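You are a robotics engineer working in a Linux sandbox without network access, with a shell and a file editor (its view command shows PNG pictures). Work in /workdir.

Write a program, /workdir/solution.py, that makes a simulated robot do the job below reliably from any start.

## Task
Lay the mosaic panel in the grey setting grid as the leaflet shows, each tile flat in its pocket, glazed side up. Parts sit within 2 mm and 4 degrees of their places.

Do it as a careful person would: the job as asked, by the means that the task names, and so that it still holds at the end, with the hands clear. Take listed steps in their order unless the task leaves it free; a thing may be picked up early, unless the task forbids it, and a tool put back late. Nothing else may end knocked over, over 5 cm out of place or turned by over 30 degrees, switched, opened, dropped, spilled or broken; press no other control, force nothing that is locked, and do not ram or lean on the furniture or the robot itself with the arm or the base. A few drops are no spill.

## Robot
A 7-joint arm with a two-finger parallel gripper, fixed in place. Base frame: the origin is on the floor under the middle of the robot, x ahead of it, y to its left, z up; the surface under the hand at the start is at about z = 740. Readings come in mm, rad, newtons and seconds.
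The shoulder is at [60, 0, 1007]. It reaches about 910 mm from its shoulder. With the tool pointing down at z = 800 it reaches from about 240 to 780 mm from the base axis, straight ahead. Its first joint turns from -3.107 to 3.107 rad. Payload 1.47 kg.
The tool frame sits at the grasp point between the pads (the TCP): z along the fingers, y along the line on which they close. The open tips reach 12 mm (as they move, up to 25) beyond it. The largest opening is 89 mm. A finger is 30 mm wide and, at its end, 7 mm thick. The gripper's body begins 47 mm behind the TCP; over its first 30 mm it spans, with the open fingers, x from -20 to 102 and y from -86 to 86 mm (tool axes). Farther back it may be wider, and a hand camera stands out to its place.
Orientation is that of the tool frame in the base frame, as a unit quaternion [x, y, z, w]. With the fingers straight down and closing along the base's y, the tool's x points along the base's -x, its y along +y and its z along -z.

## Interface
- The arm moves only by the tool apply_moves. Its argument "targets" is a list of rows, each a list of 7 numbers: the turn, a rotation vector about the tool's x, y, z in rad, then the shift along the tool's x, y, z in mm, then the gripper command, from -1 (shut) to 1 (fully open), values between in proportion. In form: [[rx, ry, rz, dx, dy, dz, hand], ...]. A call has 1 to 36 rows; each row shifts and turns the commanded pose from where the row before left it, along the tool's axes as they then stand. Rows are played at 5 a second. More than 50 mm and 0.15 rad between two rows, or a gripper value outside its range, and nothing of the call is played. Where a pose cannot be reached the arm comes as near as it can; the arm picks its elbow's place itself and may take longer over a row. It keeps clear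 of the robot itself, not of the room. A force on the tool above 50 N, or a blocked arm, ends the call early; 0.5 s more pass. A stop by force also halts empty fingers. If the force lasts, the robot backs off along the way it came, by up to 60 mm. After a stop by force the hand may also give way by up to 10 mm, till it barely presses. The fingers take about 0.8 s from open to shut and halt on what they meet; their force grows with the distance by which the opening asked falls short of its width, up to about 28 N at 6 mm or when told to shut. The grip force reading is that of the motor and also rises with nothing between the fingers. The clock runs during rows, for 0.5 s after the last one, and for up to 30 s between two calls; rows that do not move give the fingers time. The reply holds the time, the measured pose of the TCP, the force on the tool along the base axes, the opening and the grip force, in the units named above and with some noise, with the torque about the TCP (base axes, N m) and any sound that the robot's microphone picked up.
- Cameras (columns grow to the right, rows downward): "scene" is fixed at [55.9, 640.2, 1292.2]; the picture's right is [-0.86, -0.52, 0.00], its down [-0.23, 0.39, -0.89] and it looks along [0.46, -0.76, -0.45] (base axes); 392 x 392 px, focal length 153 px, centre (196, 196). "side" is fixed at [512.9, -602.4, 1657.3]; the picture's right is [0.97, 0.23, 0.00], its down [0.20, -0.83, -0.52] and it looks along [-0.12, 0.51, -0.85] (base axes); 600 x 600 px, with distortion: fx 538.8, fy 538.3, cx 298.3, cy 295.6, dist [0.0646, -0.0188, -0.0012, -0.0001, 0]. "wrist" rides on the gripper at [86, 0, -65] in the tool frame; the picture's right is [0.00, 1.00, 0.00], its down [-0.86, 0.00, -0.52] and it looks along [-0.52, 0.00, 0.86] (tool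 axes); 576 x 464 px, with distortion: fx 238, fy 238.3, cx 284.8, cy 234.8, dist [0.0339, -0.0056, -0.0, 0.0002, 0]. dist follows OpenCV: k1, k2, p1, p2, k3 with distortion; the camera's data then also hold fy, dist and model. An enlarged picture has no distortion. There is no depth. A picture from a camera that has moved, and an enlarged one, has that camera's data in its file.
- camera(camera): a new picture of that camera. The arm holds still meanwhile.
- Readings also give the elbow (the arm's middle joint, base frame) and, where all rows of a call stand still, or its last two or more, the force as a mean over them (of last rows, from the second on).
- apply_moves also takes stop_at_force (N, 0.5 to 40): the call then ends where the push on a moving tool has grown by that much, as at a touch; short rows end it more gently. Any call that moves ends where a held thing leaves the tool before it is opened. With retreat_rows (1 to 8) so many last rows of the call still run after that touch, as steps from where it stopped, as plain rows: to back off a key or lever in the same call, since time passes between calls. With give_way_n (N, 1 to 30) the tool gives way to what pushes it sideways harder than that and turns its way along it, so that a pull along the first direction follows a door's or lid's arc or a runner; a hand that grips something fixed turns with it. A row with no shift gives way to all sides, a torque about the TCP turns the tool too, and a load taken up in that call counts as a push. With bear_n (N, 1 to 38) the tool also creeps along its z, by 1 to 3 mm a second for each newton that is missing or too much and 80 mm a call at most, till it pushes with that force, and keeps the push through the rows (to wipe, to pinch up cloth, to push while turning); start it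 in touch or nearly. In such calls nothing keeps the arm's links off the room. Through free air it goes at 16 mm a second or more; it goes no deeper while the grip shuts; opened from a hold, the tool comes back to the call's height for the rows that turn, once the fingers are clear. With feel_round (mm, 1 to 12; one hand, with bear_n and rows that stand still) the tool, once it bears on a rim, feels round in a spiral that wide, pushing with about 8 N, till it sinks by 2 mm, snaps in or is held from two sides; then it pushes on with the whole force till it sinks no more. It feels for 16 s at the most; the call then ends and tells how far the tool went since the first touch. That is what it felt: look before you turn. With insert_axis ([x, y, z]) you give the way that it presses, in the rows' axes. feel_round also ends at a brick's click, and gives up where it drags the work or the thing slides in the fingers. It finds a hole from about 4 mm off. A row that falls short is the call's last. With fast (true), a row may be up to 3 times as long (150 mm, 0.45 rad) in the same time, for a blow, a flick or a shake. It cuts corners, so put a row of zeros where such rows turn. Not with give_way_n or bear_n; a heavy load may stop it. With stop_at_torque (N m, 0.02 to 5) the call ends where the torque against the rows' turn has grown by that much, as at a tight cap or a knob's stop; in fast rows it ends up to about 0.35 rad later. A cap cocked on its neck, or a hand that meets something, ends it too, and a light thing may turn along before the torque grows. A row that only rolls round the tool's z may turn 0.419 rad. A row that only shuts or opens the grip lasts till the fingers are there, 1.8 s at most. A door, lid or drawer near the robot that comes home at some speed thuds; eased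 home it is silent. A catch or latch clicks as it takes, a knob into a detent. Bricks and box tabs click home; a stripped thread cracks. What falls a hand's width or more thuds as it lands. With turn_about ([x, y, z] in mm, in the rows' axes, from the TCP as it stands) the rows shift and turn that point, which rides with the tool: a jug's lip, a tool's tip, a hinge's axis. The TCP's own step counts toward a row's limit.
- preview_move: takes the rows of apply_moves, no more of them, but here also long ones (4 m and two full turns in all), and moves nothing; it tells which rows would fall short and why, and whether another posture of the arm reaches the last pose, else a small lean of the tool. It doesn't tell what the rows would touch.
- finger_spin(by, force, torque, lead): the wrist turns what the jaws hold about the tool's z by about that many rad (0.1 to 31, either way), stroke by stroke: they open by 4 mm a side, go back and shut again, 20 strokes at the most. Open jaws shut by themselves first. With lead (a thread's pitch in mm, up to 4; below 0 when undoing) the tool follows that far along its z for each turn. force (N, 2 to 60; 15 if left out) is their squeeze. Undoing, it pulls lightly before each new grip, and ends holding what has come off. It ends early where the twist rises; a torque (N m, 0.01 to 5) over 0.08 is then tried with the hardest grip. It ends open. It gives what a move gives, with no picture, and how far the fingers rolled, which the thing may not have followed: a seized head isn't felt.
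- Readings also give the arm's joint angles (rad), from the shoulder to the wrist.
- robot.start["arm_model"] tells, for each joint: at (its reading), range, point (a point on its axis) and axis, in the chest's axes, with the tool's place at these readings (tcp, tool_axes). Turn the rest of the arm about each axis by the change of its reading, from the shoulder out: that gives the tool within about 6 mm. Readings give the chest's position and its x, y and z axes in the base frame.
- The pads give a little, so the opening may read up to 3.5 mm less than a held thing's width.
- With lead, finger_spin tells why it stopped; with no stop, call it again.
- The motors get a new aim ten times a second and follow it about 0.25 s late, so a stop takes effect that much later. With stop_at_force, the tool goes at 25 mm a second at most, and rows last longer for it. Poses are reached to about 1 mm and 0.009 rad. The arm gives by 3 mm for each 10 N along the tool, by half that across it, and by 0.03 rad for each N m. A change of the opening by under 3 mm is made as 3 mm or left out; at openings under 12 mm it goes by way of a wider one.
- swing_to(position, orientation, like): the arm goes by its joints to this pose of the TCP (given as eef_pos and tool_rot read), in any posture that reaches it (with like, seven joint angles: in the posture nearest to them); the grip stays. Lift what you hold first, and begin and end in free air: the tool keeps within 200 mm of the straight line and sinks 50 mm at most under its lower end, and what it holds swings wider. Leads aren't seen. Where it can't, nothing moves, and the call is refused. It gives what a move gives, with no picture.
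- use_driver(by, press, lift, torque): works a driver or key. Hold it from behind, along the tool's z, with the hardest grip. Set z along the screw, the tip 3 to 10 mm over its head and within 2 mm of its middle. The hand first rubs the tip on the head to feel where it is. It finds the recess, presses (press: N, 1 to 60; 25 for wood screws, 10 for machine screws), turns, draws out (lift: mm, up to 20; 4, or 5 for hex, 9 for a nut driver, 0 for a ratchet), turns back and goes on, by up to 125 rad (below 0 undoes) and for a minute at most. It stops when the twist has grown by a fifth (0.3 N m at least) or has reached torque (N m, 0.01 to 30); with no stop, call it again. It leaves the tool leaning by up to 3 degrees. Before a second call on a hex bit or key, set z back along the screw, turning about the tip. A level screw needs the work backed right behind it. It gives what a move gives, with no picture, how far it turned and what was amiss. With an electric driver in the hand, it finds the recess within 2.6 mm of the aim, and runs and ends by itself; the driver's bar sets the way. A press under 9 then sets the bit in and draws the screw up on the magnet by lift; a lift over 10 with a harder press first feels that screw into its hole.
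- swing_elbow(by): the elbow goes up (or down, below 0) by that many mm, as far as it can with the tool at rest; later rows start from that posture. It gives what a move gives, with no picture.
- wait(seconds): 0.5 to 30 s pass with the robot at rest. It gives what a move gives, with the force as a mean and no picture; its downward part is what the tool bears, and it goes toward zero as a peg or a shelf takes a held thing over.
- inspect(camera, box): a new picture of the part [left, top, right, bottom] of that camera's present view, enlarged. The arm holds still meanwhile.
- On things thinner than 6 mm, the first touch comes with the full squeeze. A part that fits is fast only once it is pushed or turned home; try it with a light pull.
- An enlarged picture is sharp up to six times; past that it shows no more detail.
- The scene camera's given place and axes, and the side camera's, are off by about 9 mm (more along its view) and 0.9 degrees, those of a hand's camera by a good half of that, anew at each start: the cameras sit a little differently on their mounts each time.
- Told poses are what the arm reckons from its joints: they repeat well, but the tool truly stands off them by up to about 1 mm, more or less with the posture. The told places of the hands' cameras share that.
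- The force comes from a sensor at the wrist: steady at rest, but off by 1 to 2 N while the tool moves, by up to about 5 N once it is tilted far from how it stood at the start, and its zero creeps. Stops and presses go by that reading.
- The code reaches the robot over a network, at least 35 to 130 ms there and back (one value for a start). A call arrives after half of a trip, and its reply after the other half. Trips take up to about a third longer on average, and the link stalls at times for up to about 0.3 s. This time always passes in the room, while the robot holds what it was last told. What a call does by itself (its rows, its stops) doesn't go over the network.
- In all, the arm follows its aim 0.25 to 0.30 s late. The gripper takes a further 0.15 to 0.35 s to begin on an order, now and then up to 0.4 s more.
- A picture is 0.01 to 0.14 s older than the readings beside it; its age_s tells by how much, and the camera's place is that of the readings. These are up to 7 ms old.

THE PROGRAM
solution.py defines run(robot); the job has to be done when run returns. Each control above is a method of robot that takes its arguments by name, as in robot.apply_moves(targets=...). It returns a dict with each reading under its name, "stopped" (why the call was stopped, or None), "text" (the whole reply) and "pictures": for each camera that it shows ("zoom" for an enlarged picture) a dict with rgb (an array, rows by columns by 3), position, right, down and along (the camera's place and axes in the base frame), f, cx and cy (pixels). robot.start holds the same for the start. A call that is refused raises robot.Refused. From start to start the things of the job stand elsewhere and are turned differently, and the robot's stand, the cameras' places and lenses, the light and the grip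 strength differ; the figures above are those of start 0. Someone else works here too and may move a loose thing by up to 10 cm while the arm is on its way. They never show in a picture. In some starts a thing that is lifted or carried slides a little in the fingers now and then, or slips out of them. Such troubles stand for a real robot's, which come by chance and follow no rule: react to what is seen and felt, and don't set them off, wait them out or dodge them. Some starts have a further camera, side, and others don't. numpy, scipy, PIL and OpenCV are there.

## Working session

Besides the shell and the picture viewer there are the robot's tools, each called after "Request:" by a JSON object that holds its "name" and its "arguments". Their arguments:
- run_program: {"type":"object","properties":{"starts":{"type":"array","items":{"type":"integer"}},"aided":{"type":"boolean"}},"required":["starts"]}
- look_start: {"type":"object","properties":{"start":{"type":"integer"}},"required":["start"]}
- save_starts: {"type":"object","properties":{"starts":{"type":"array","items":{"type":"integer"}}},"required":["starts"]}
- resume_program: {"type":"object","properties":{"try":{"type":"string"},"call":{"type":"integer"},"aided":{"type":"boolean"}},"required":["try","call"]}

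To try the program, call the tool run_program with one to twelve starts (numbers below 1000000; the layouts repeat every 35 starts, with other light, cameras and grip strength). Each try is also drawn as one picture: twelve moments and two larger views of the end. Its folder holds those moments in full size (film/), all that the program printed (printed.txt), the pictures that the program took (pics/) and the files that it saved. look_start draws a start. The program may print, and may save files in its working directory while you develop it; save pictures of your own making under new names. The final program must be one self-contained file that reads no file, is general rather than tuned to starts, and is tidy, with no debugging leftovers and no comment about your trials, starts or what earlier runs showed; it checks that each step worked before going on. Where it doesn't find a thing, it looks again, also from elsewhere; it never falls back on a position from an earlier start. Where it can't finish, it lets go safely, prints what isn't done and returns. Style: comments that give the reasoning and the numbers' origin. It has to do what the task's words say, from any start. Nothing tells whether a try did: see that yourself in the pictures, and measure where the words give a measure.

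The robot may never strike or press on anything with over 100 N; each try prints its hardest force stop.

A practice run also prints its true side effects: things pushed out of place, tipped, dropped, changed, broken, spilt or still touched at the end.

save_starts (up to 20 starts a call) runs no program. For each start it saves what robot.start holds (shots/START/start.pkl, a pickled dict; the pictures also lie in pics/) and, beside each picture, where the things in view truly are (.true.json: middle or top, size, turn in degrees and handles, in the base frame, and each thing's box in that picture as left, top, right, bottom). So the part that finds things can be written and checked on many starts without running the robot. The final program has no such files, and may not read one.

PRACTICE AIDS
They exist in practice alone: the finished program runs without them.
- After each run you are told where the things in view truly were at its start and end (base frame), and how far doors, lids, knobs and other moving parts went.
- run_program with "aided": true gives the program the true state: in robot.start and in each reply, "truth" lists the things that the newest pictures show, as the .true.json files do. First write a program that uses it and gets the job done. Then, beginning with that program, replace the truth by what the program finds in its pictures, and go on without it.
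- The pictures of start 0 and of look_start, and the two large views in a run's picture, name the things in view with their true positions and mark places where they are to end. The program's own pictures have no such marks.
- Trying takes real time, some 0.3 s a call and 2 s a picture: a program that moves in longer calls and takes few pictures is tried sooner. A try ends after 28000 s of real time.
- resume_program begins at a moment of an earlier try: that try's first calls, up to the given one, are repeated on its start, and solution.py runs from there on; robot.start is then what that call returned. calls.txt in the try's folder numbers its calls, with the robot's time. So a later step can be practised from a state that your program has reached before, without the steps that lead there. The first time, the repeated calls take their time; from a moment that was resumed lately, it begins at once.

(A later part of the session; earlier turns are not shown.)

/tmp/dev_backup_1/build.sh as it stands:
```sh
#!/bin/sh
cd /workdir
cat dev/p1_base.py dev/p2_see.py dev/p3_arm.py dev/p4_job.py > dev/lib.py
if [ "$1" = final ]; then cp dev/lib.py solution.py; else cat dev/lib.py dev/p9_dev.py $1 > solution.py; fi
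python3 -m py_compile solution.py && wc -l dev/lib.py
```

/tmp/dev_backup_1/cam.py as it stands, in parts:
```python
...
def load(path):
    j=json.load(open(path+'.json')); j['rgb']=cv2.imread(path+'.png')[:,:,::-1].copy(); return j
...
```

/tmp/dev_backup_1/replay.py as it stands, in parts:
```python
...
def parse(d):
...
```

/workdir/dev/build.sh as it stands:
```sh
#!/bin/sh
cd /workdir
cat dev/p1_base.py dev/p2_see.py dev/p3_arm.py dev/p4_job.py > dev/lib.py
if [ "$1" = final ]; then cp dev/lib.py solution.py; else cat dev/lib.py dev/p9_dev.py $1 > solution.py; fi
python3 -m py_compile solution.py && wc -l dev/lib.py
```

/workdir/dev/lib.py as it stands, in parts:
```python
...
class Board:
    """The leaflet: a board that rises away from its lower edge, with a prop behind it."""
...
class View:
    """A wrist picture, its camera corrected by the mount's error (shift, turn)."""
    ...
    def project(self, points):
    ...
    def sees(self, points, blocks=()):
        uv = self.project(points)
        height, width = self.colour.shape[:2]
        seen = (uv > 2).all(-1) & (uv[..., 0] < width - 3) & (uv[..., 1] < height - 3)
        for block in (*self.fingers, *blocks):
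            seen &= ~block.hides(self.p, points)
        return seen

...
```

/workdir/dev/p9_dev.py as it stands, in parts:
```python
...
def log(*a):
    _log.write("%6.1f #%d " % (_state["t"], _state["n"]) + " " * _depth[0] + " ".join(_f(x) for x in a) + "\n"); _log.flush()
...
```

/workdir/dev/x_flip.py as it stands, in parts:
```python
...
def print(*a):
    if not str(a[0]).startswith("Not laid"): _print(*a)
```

View /workdir/runs/021_start106/film.png

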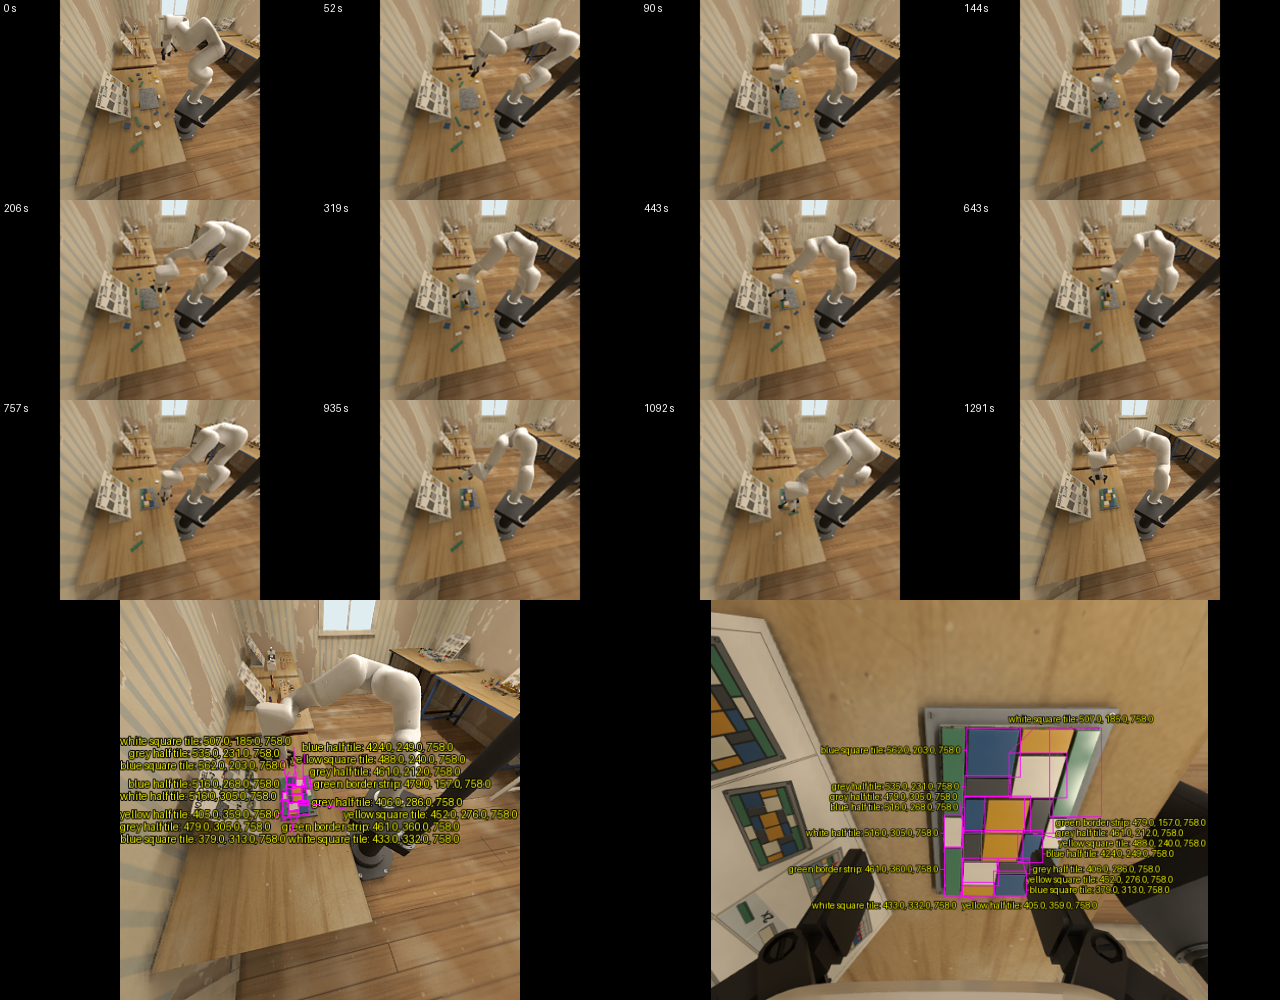

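```bash
cd /workdir; ls runs/021_start106/pics | head -8; cat runs/021_start106/pics/*006*.json 2>/dev/null | head -c 600; echo; ls shots | wc -l; python3 - <<'EOF'
import glob,re,json,sys,math,cv2,numpy as np
sys.path.insert(0,'/workdir/dev')
import lib
seen={}
for d in sorted(glob.glob('runs/01[236]_*')+glob.glob('runs/02*')):
    s=int(d.split('start')[1]); seen[s%35]=d
print(len(seen), sorted(set(range(35))-set(seen)))
print(sorted(glob.glob(seen[1]+'/pics/*'))[:24])
EOF
```

```text
000_scene.json
000_scene.png
000_side.json
000_side.png
000_wrist.json
000_wrist.png
003_wrist.json
003_wrist.png

42
35 []
['runs/021_start106/pics/000_scene.json', 'runs/021_start106/pics/000_scene.png', 'runs/021_start106/pics/000_side.json', 'runs/021_start106/pics/000_side.png', 'runs/021_start106/pics/000_wrist.json', 'runs/021_start106/pics/000_wrist.png', 'runs/021_start106/pics/003_wrist.json', 'runs/021_start106/pics/003_wrist.png', 'runs/021_start106/pics/007_wrist.json', 'runs/021_start106/pics/007_wrist.png', 'runs/021_start106/pics/011_zoom.json', 'runs/021_start106/pics/011_zoom.png', 'runs/021_start106/pics/014_zoom.json', 'runs/021_start106/pics/014_zoom.png', 'runs/021_start106/pics/018_zoom.json', 'runs/021_start106/pics/018_zoom.png', 'runs/021_start106/pics/022_zoom.json', 'runs/021_start106/pics/022_zoom.png', 'runs/021_start106/pics/025_zoom.json', 'runs/021_start106/pics/025_zoom.png', 'runs/021_start106/pics/036_wrist.json', 'runs/021_start106/pics/036_wrist.png', 'runs/021_start106/pics/039_wrist.json', 'runs/021_start106/pics/039_wrist.png']
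```

```bash
cd /workdir; python3 - <<'EOF'
import glob,re,json,sys,math,cv2,numpy as np
sys.path.insert(0,'/workdir/dev')
import lib
seen={}
for d in sorted(glob.glob('runs/01[236]_*')+glob.glob('runs/02*')):
    s=int(d.split('start')[1]); seen[s%35]=d
tiles=[]
for k in range(35):
    d=seen[k]; L=open(d+'/log.txt').read()
    b=re.findall(r'board Board\((\S+) (\S+) y(\S+)\)',L)[-1]
    c=re.search(r'calibrate \(\[(.*?)\]',L).group(1).split(); m=np.array([float(x) for x in c])*[1,1,1,1e-3,1e-3,1e-3]
    board=lib.Board((float(b[0]),float(b[1]),0),float(b[2]))
    fs=sorted(glob.glob(d+'/pics/*_wrist.png'))
    xs=np.linspace(-217,217,300); ts=np.linspace(310,0,214)
    X,T=np.meshgrid(xs,ts); P=np.stack([X,T*0.5,T*0.866],-1)@board.R.T+board.foot
    best=None
    for f in fs[1:8]:
        j=json.load(open(f[:-4]+'.json')); rgb=cv2.imread(f); j['rgb']=rgb[:,:,::-1]
        v=lib.View(j,m); uv=v.project(P).astype(np.float32)
        sc=v.sees(P).mean()**4*np.abs(cv2.contourArea(uv[[0,0,-1,-1],[0,-1,-1,0]]))
        if best is None or sc>best[0]: best=(sc,cv2.remap(rgb,uv,None,cv2.INTER_LINEAR))
    im=best[1]; cv2.putText(im,str(k),(2,210),0,0.6,(0,0,255),2); tiles.append(im)
tiles.append(np.zeros_like(tiles[0]))
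cv2.imwrite('dev/a.png',np.vstack([np.hstack(tiles[i:i+6]) for i in range(0,36,6)]))
EOF
```

```text
(no output)
```

View /workdir/dev/a.png

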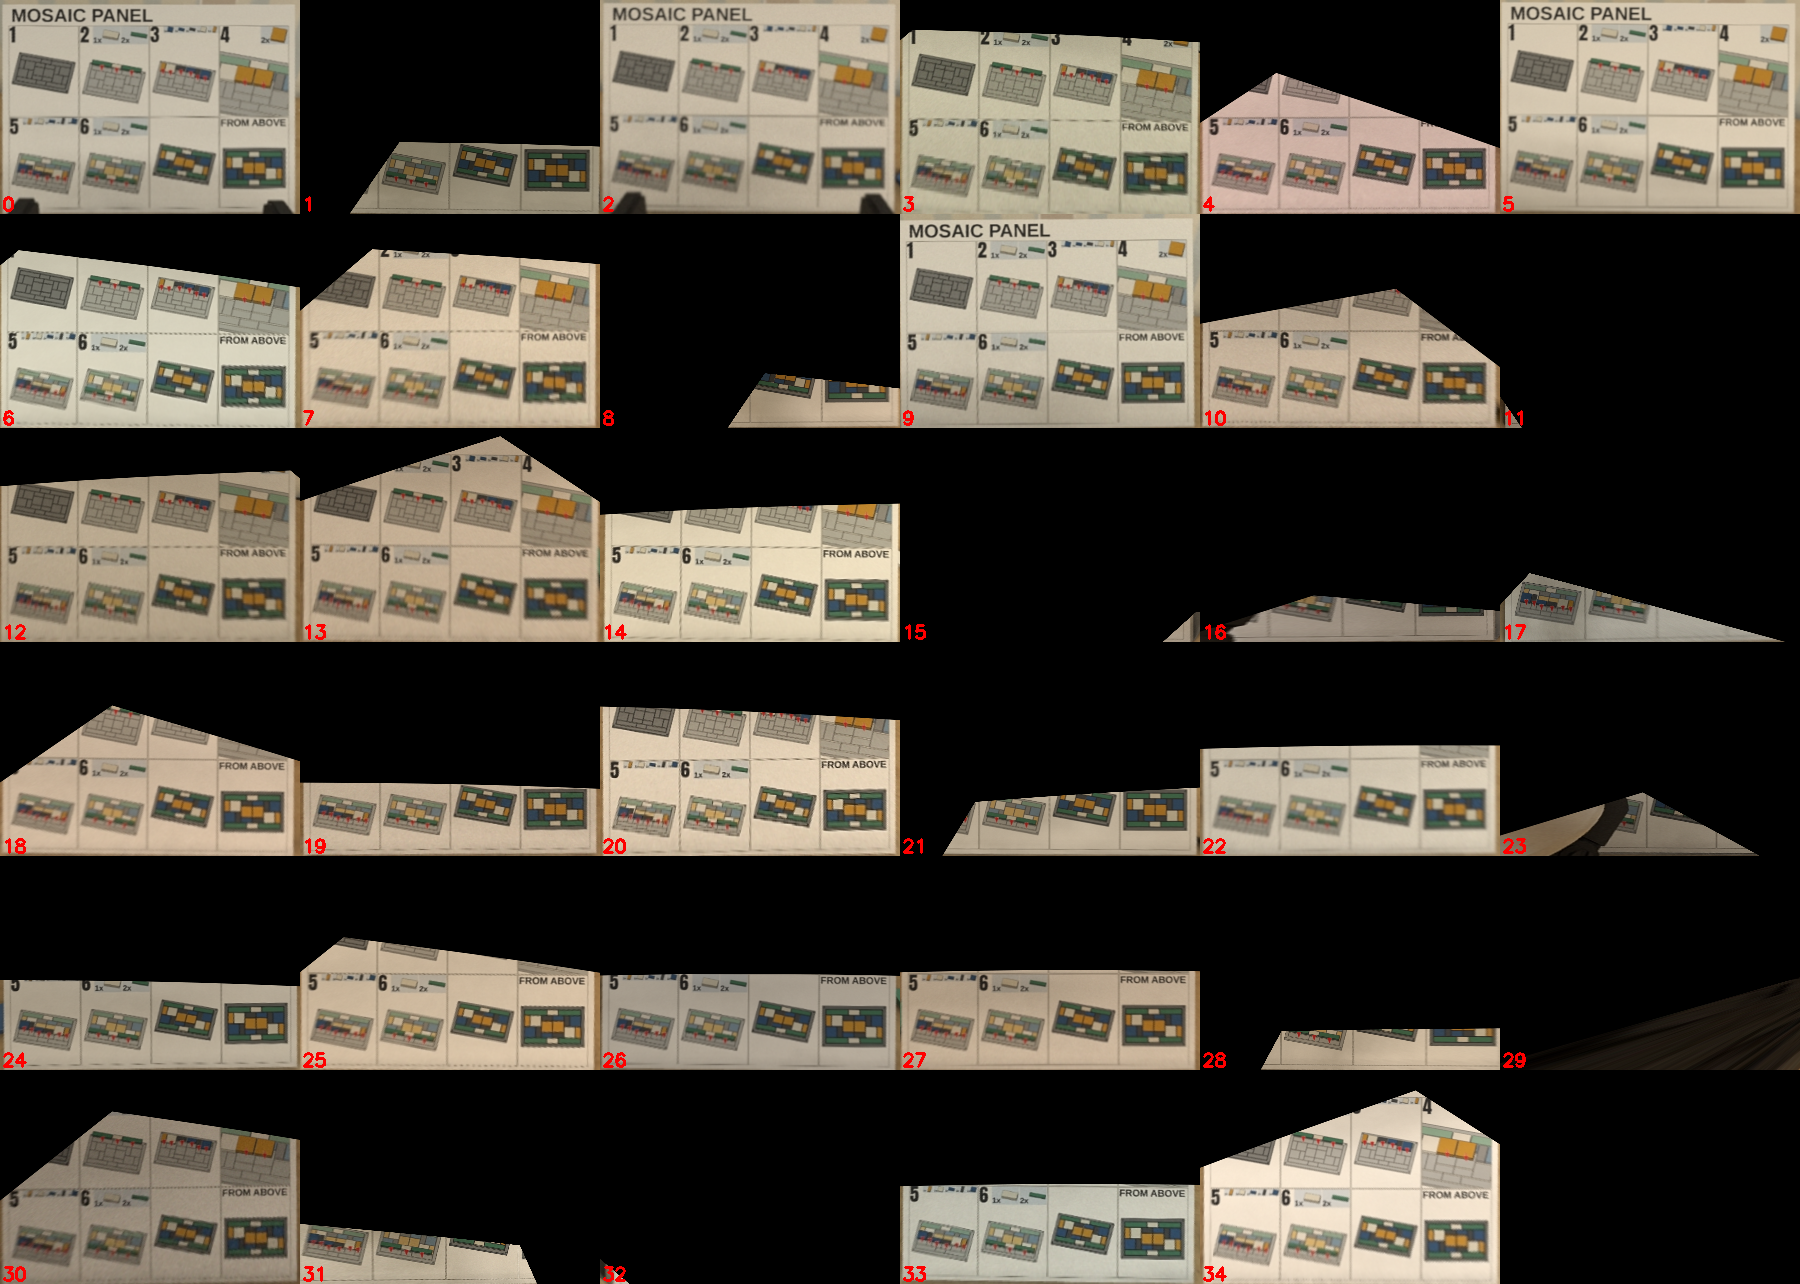

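```bash
cd /workdir; python3 - <<'EOF'
import glob,re,json,sys,math,cv2,numpy as np
sys.path.insert(0,'/workdir/dev')
import lib
seen={}
for d in sorted(glob.glob('runs/01[1236]_*')+glob.glob('runs/02*')):
    s=int(d.split('start')[1]); seen.setdefault(s%35,[]).append(d)
tiles=[]
for k in range(35):
    best=None
    for d in seen[k]:
        L=open(d+'/log.txt').read()
        try:
            b=re.findall(r'board Board\((\S+) (\S+) y(\S+)\)',L)[-1]
            c=re.search(r'calibrate \(\[(.*?)\]',L).group(1).split()
        except Exception: continue
        m=np.array([float(x) for x in c])*[1,1,1,1e-3,1e-3,1e-3]
        board=lib.Board((float(b[0]),float(b[1]),0),float(b[2]))
        xs=np.linspace(95,217,244); ts=np.linspace(110,20,180)
        X,T=np.meshgrid(xs,ts); P=np.stack([X,T*0.5,T*0.866],-1)@board.R.T+board.foot
        for f in sorted(glob.glob(d+'/pics/*_wrist.png'))[1:]:
            j=json.load(open(f[:-4]+'.json')); j['rgb']=np.zeros((464,576,3))
            v=lib.View(j,m); Q=P[[0,0,-1,-1],[0,-1,-1,0]]
            if not v.sees(Q).all() or ((Q-v.p)@v.R[:,2]).min()<50 or v.project(Q)[:,1].max()>330: continue
            sc=abs(cv2.contourArea(v.project(Q).astype(np.float32)))
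            if best is None or sc>best[0]: best=(sc,f,v,P)
    im=cv2.remap(cv2.imread(best[1]),best[2].project(best[3]).astype(np.float32),None,cv2.INTER_LINEAR) if best else np.zeros((180,244,3),np.uint8)
    cv2.putText(im,str(k),(2,176),0,0.6,(0,0,255),2); tiles.append(im)
cv2.imwrite('dev/a.png',np.vstack([np.hstack(tiles[i:i+7]) for i in range(0,35,7)]))
EOF
```

```text
(no output)
```

View /workdir/dev/a.png

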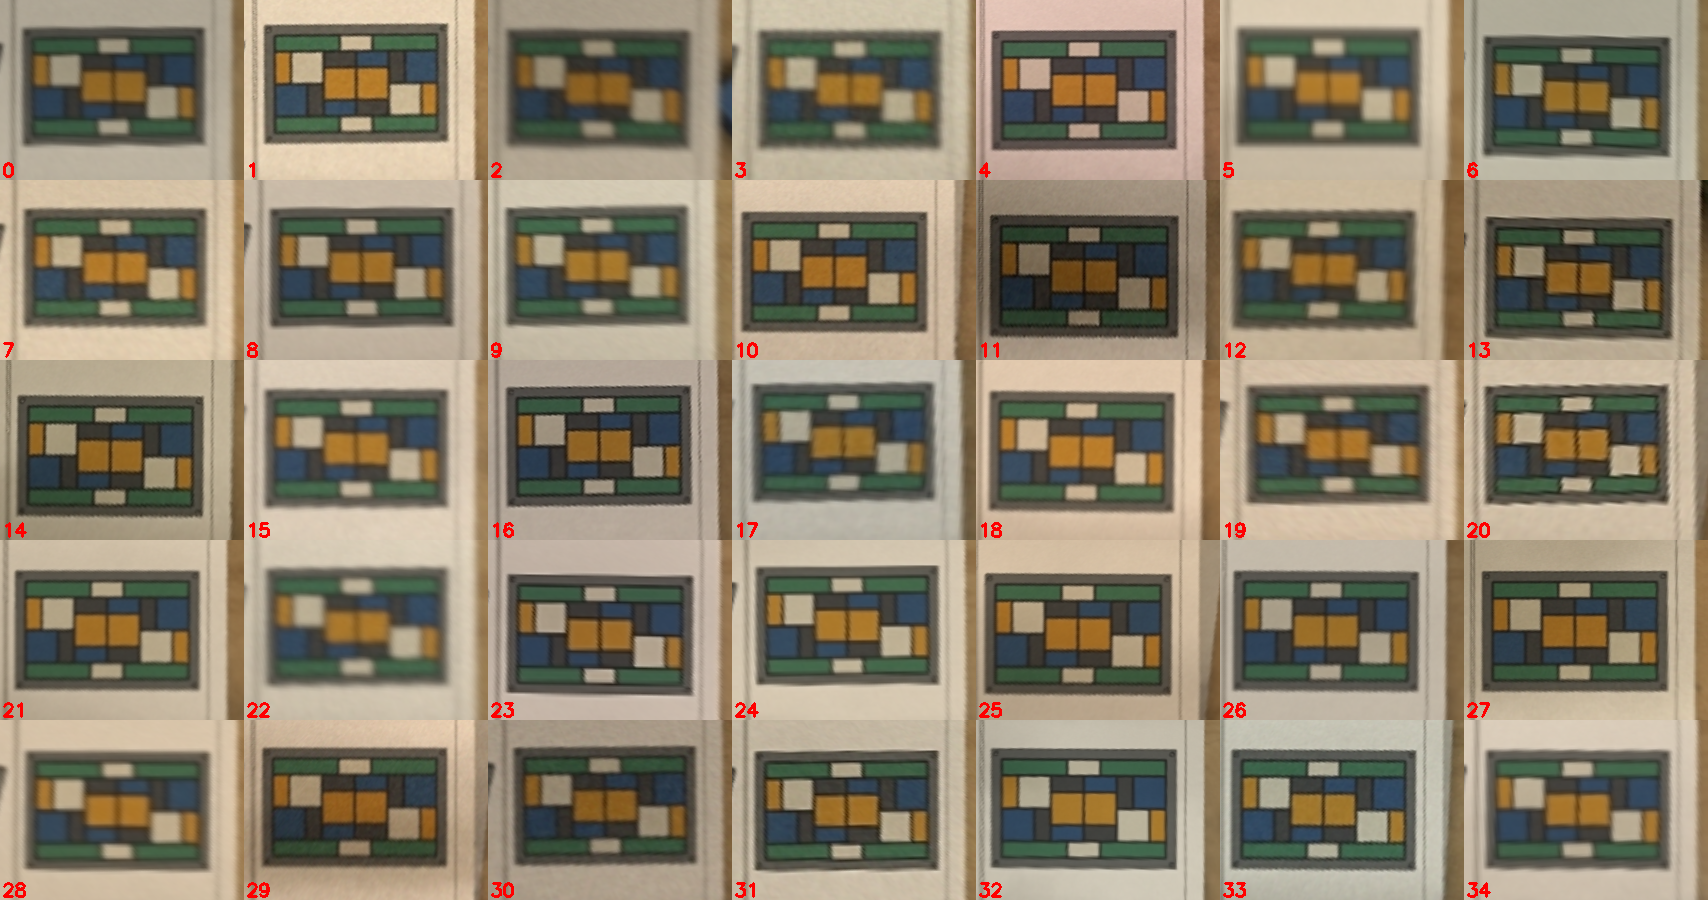

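```bash
cd /workdir; dev/build.sh final; python3 -m pyflakes solution.py 2>&1 | head; awk 'length>120{print FILENAME": "FNR": "length}' solution.py; python3 - <<'EOF'
import ast,re
s=open('/workdir/solution.py').read()
t=ast.parse(s)
names=set()
for n in ast.walk(t):
    if isinstance(n,(ast.FunctionDef,ast.ClassDef)): names.add(n.name)
    if isinstance(n,ast.Assign):
        for x in n.targets:
            for y in ast.walk(x):
                if isinstance(y,ast.Name): names.add(y.id)
                if isinstance(y,ast.Attribute): names.add(y.attr)
    if isinstance(n,(ast.Import,ast.ImportFrom)):
        for a in n.names: names.add(a.asname or a.name)
for n in sorted(names):
    if len(re.findall(r'\b'+n+r'\b',s))<2: print('unused',n)
# unused args
for n in ast.walk(t):
    if isinstance(n,ast.FunctionDef):
        used={y.id for y in ast.walk(n) if isinstance(y,ast.Name)}
        for a in n.args.args:
            if a.arg not in used: print('arg',n.name,a.arg)
EOF
grep -n -i "start [0-9]\|trial\|debug\|earlier run\|open(\|todo\|print(" solution.py; awk '{print length}' solution.py | sort -n | tail -3; awk 'length>110' solution.py | wc -l
```

```text
1622 dev/lib.py
python3.13: No module named pyflakes
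unused __str__
unused run
1565:                print("Doubtful: %s looks %s." % (pocket, colours.pop()))
1620:            print("Stopped:", trouble)
1622:    print("Not laid: " + "; ".join(missing) if missing else "All %d tiles lie flat in their pockets." % len(POCKETS))
118
120
120
24
```

```bash
cd /workdir; cp -r dev /tmp/dev_backup_2; dev/build.sh
```

```text
1622 dev/lib.py
```

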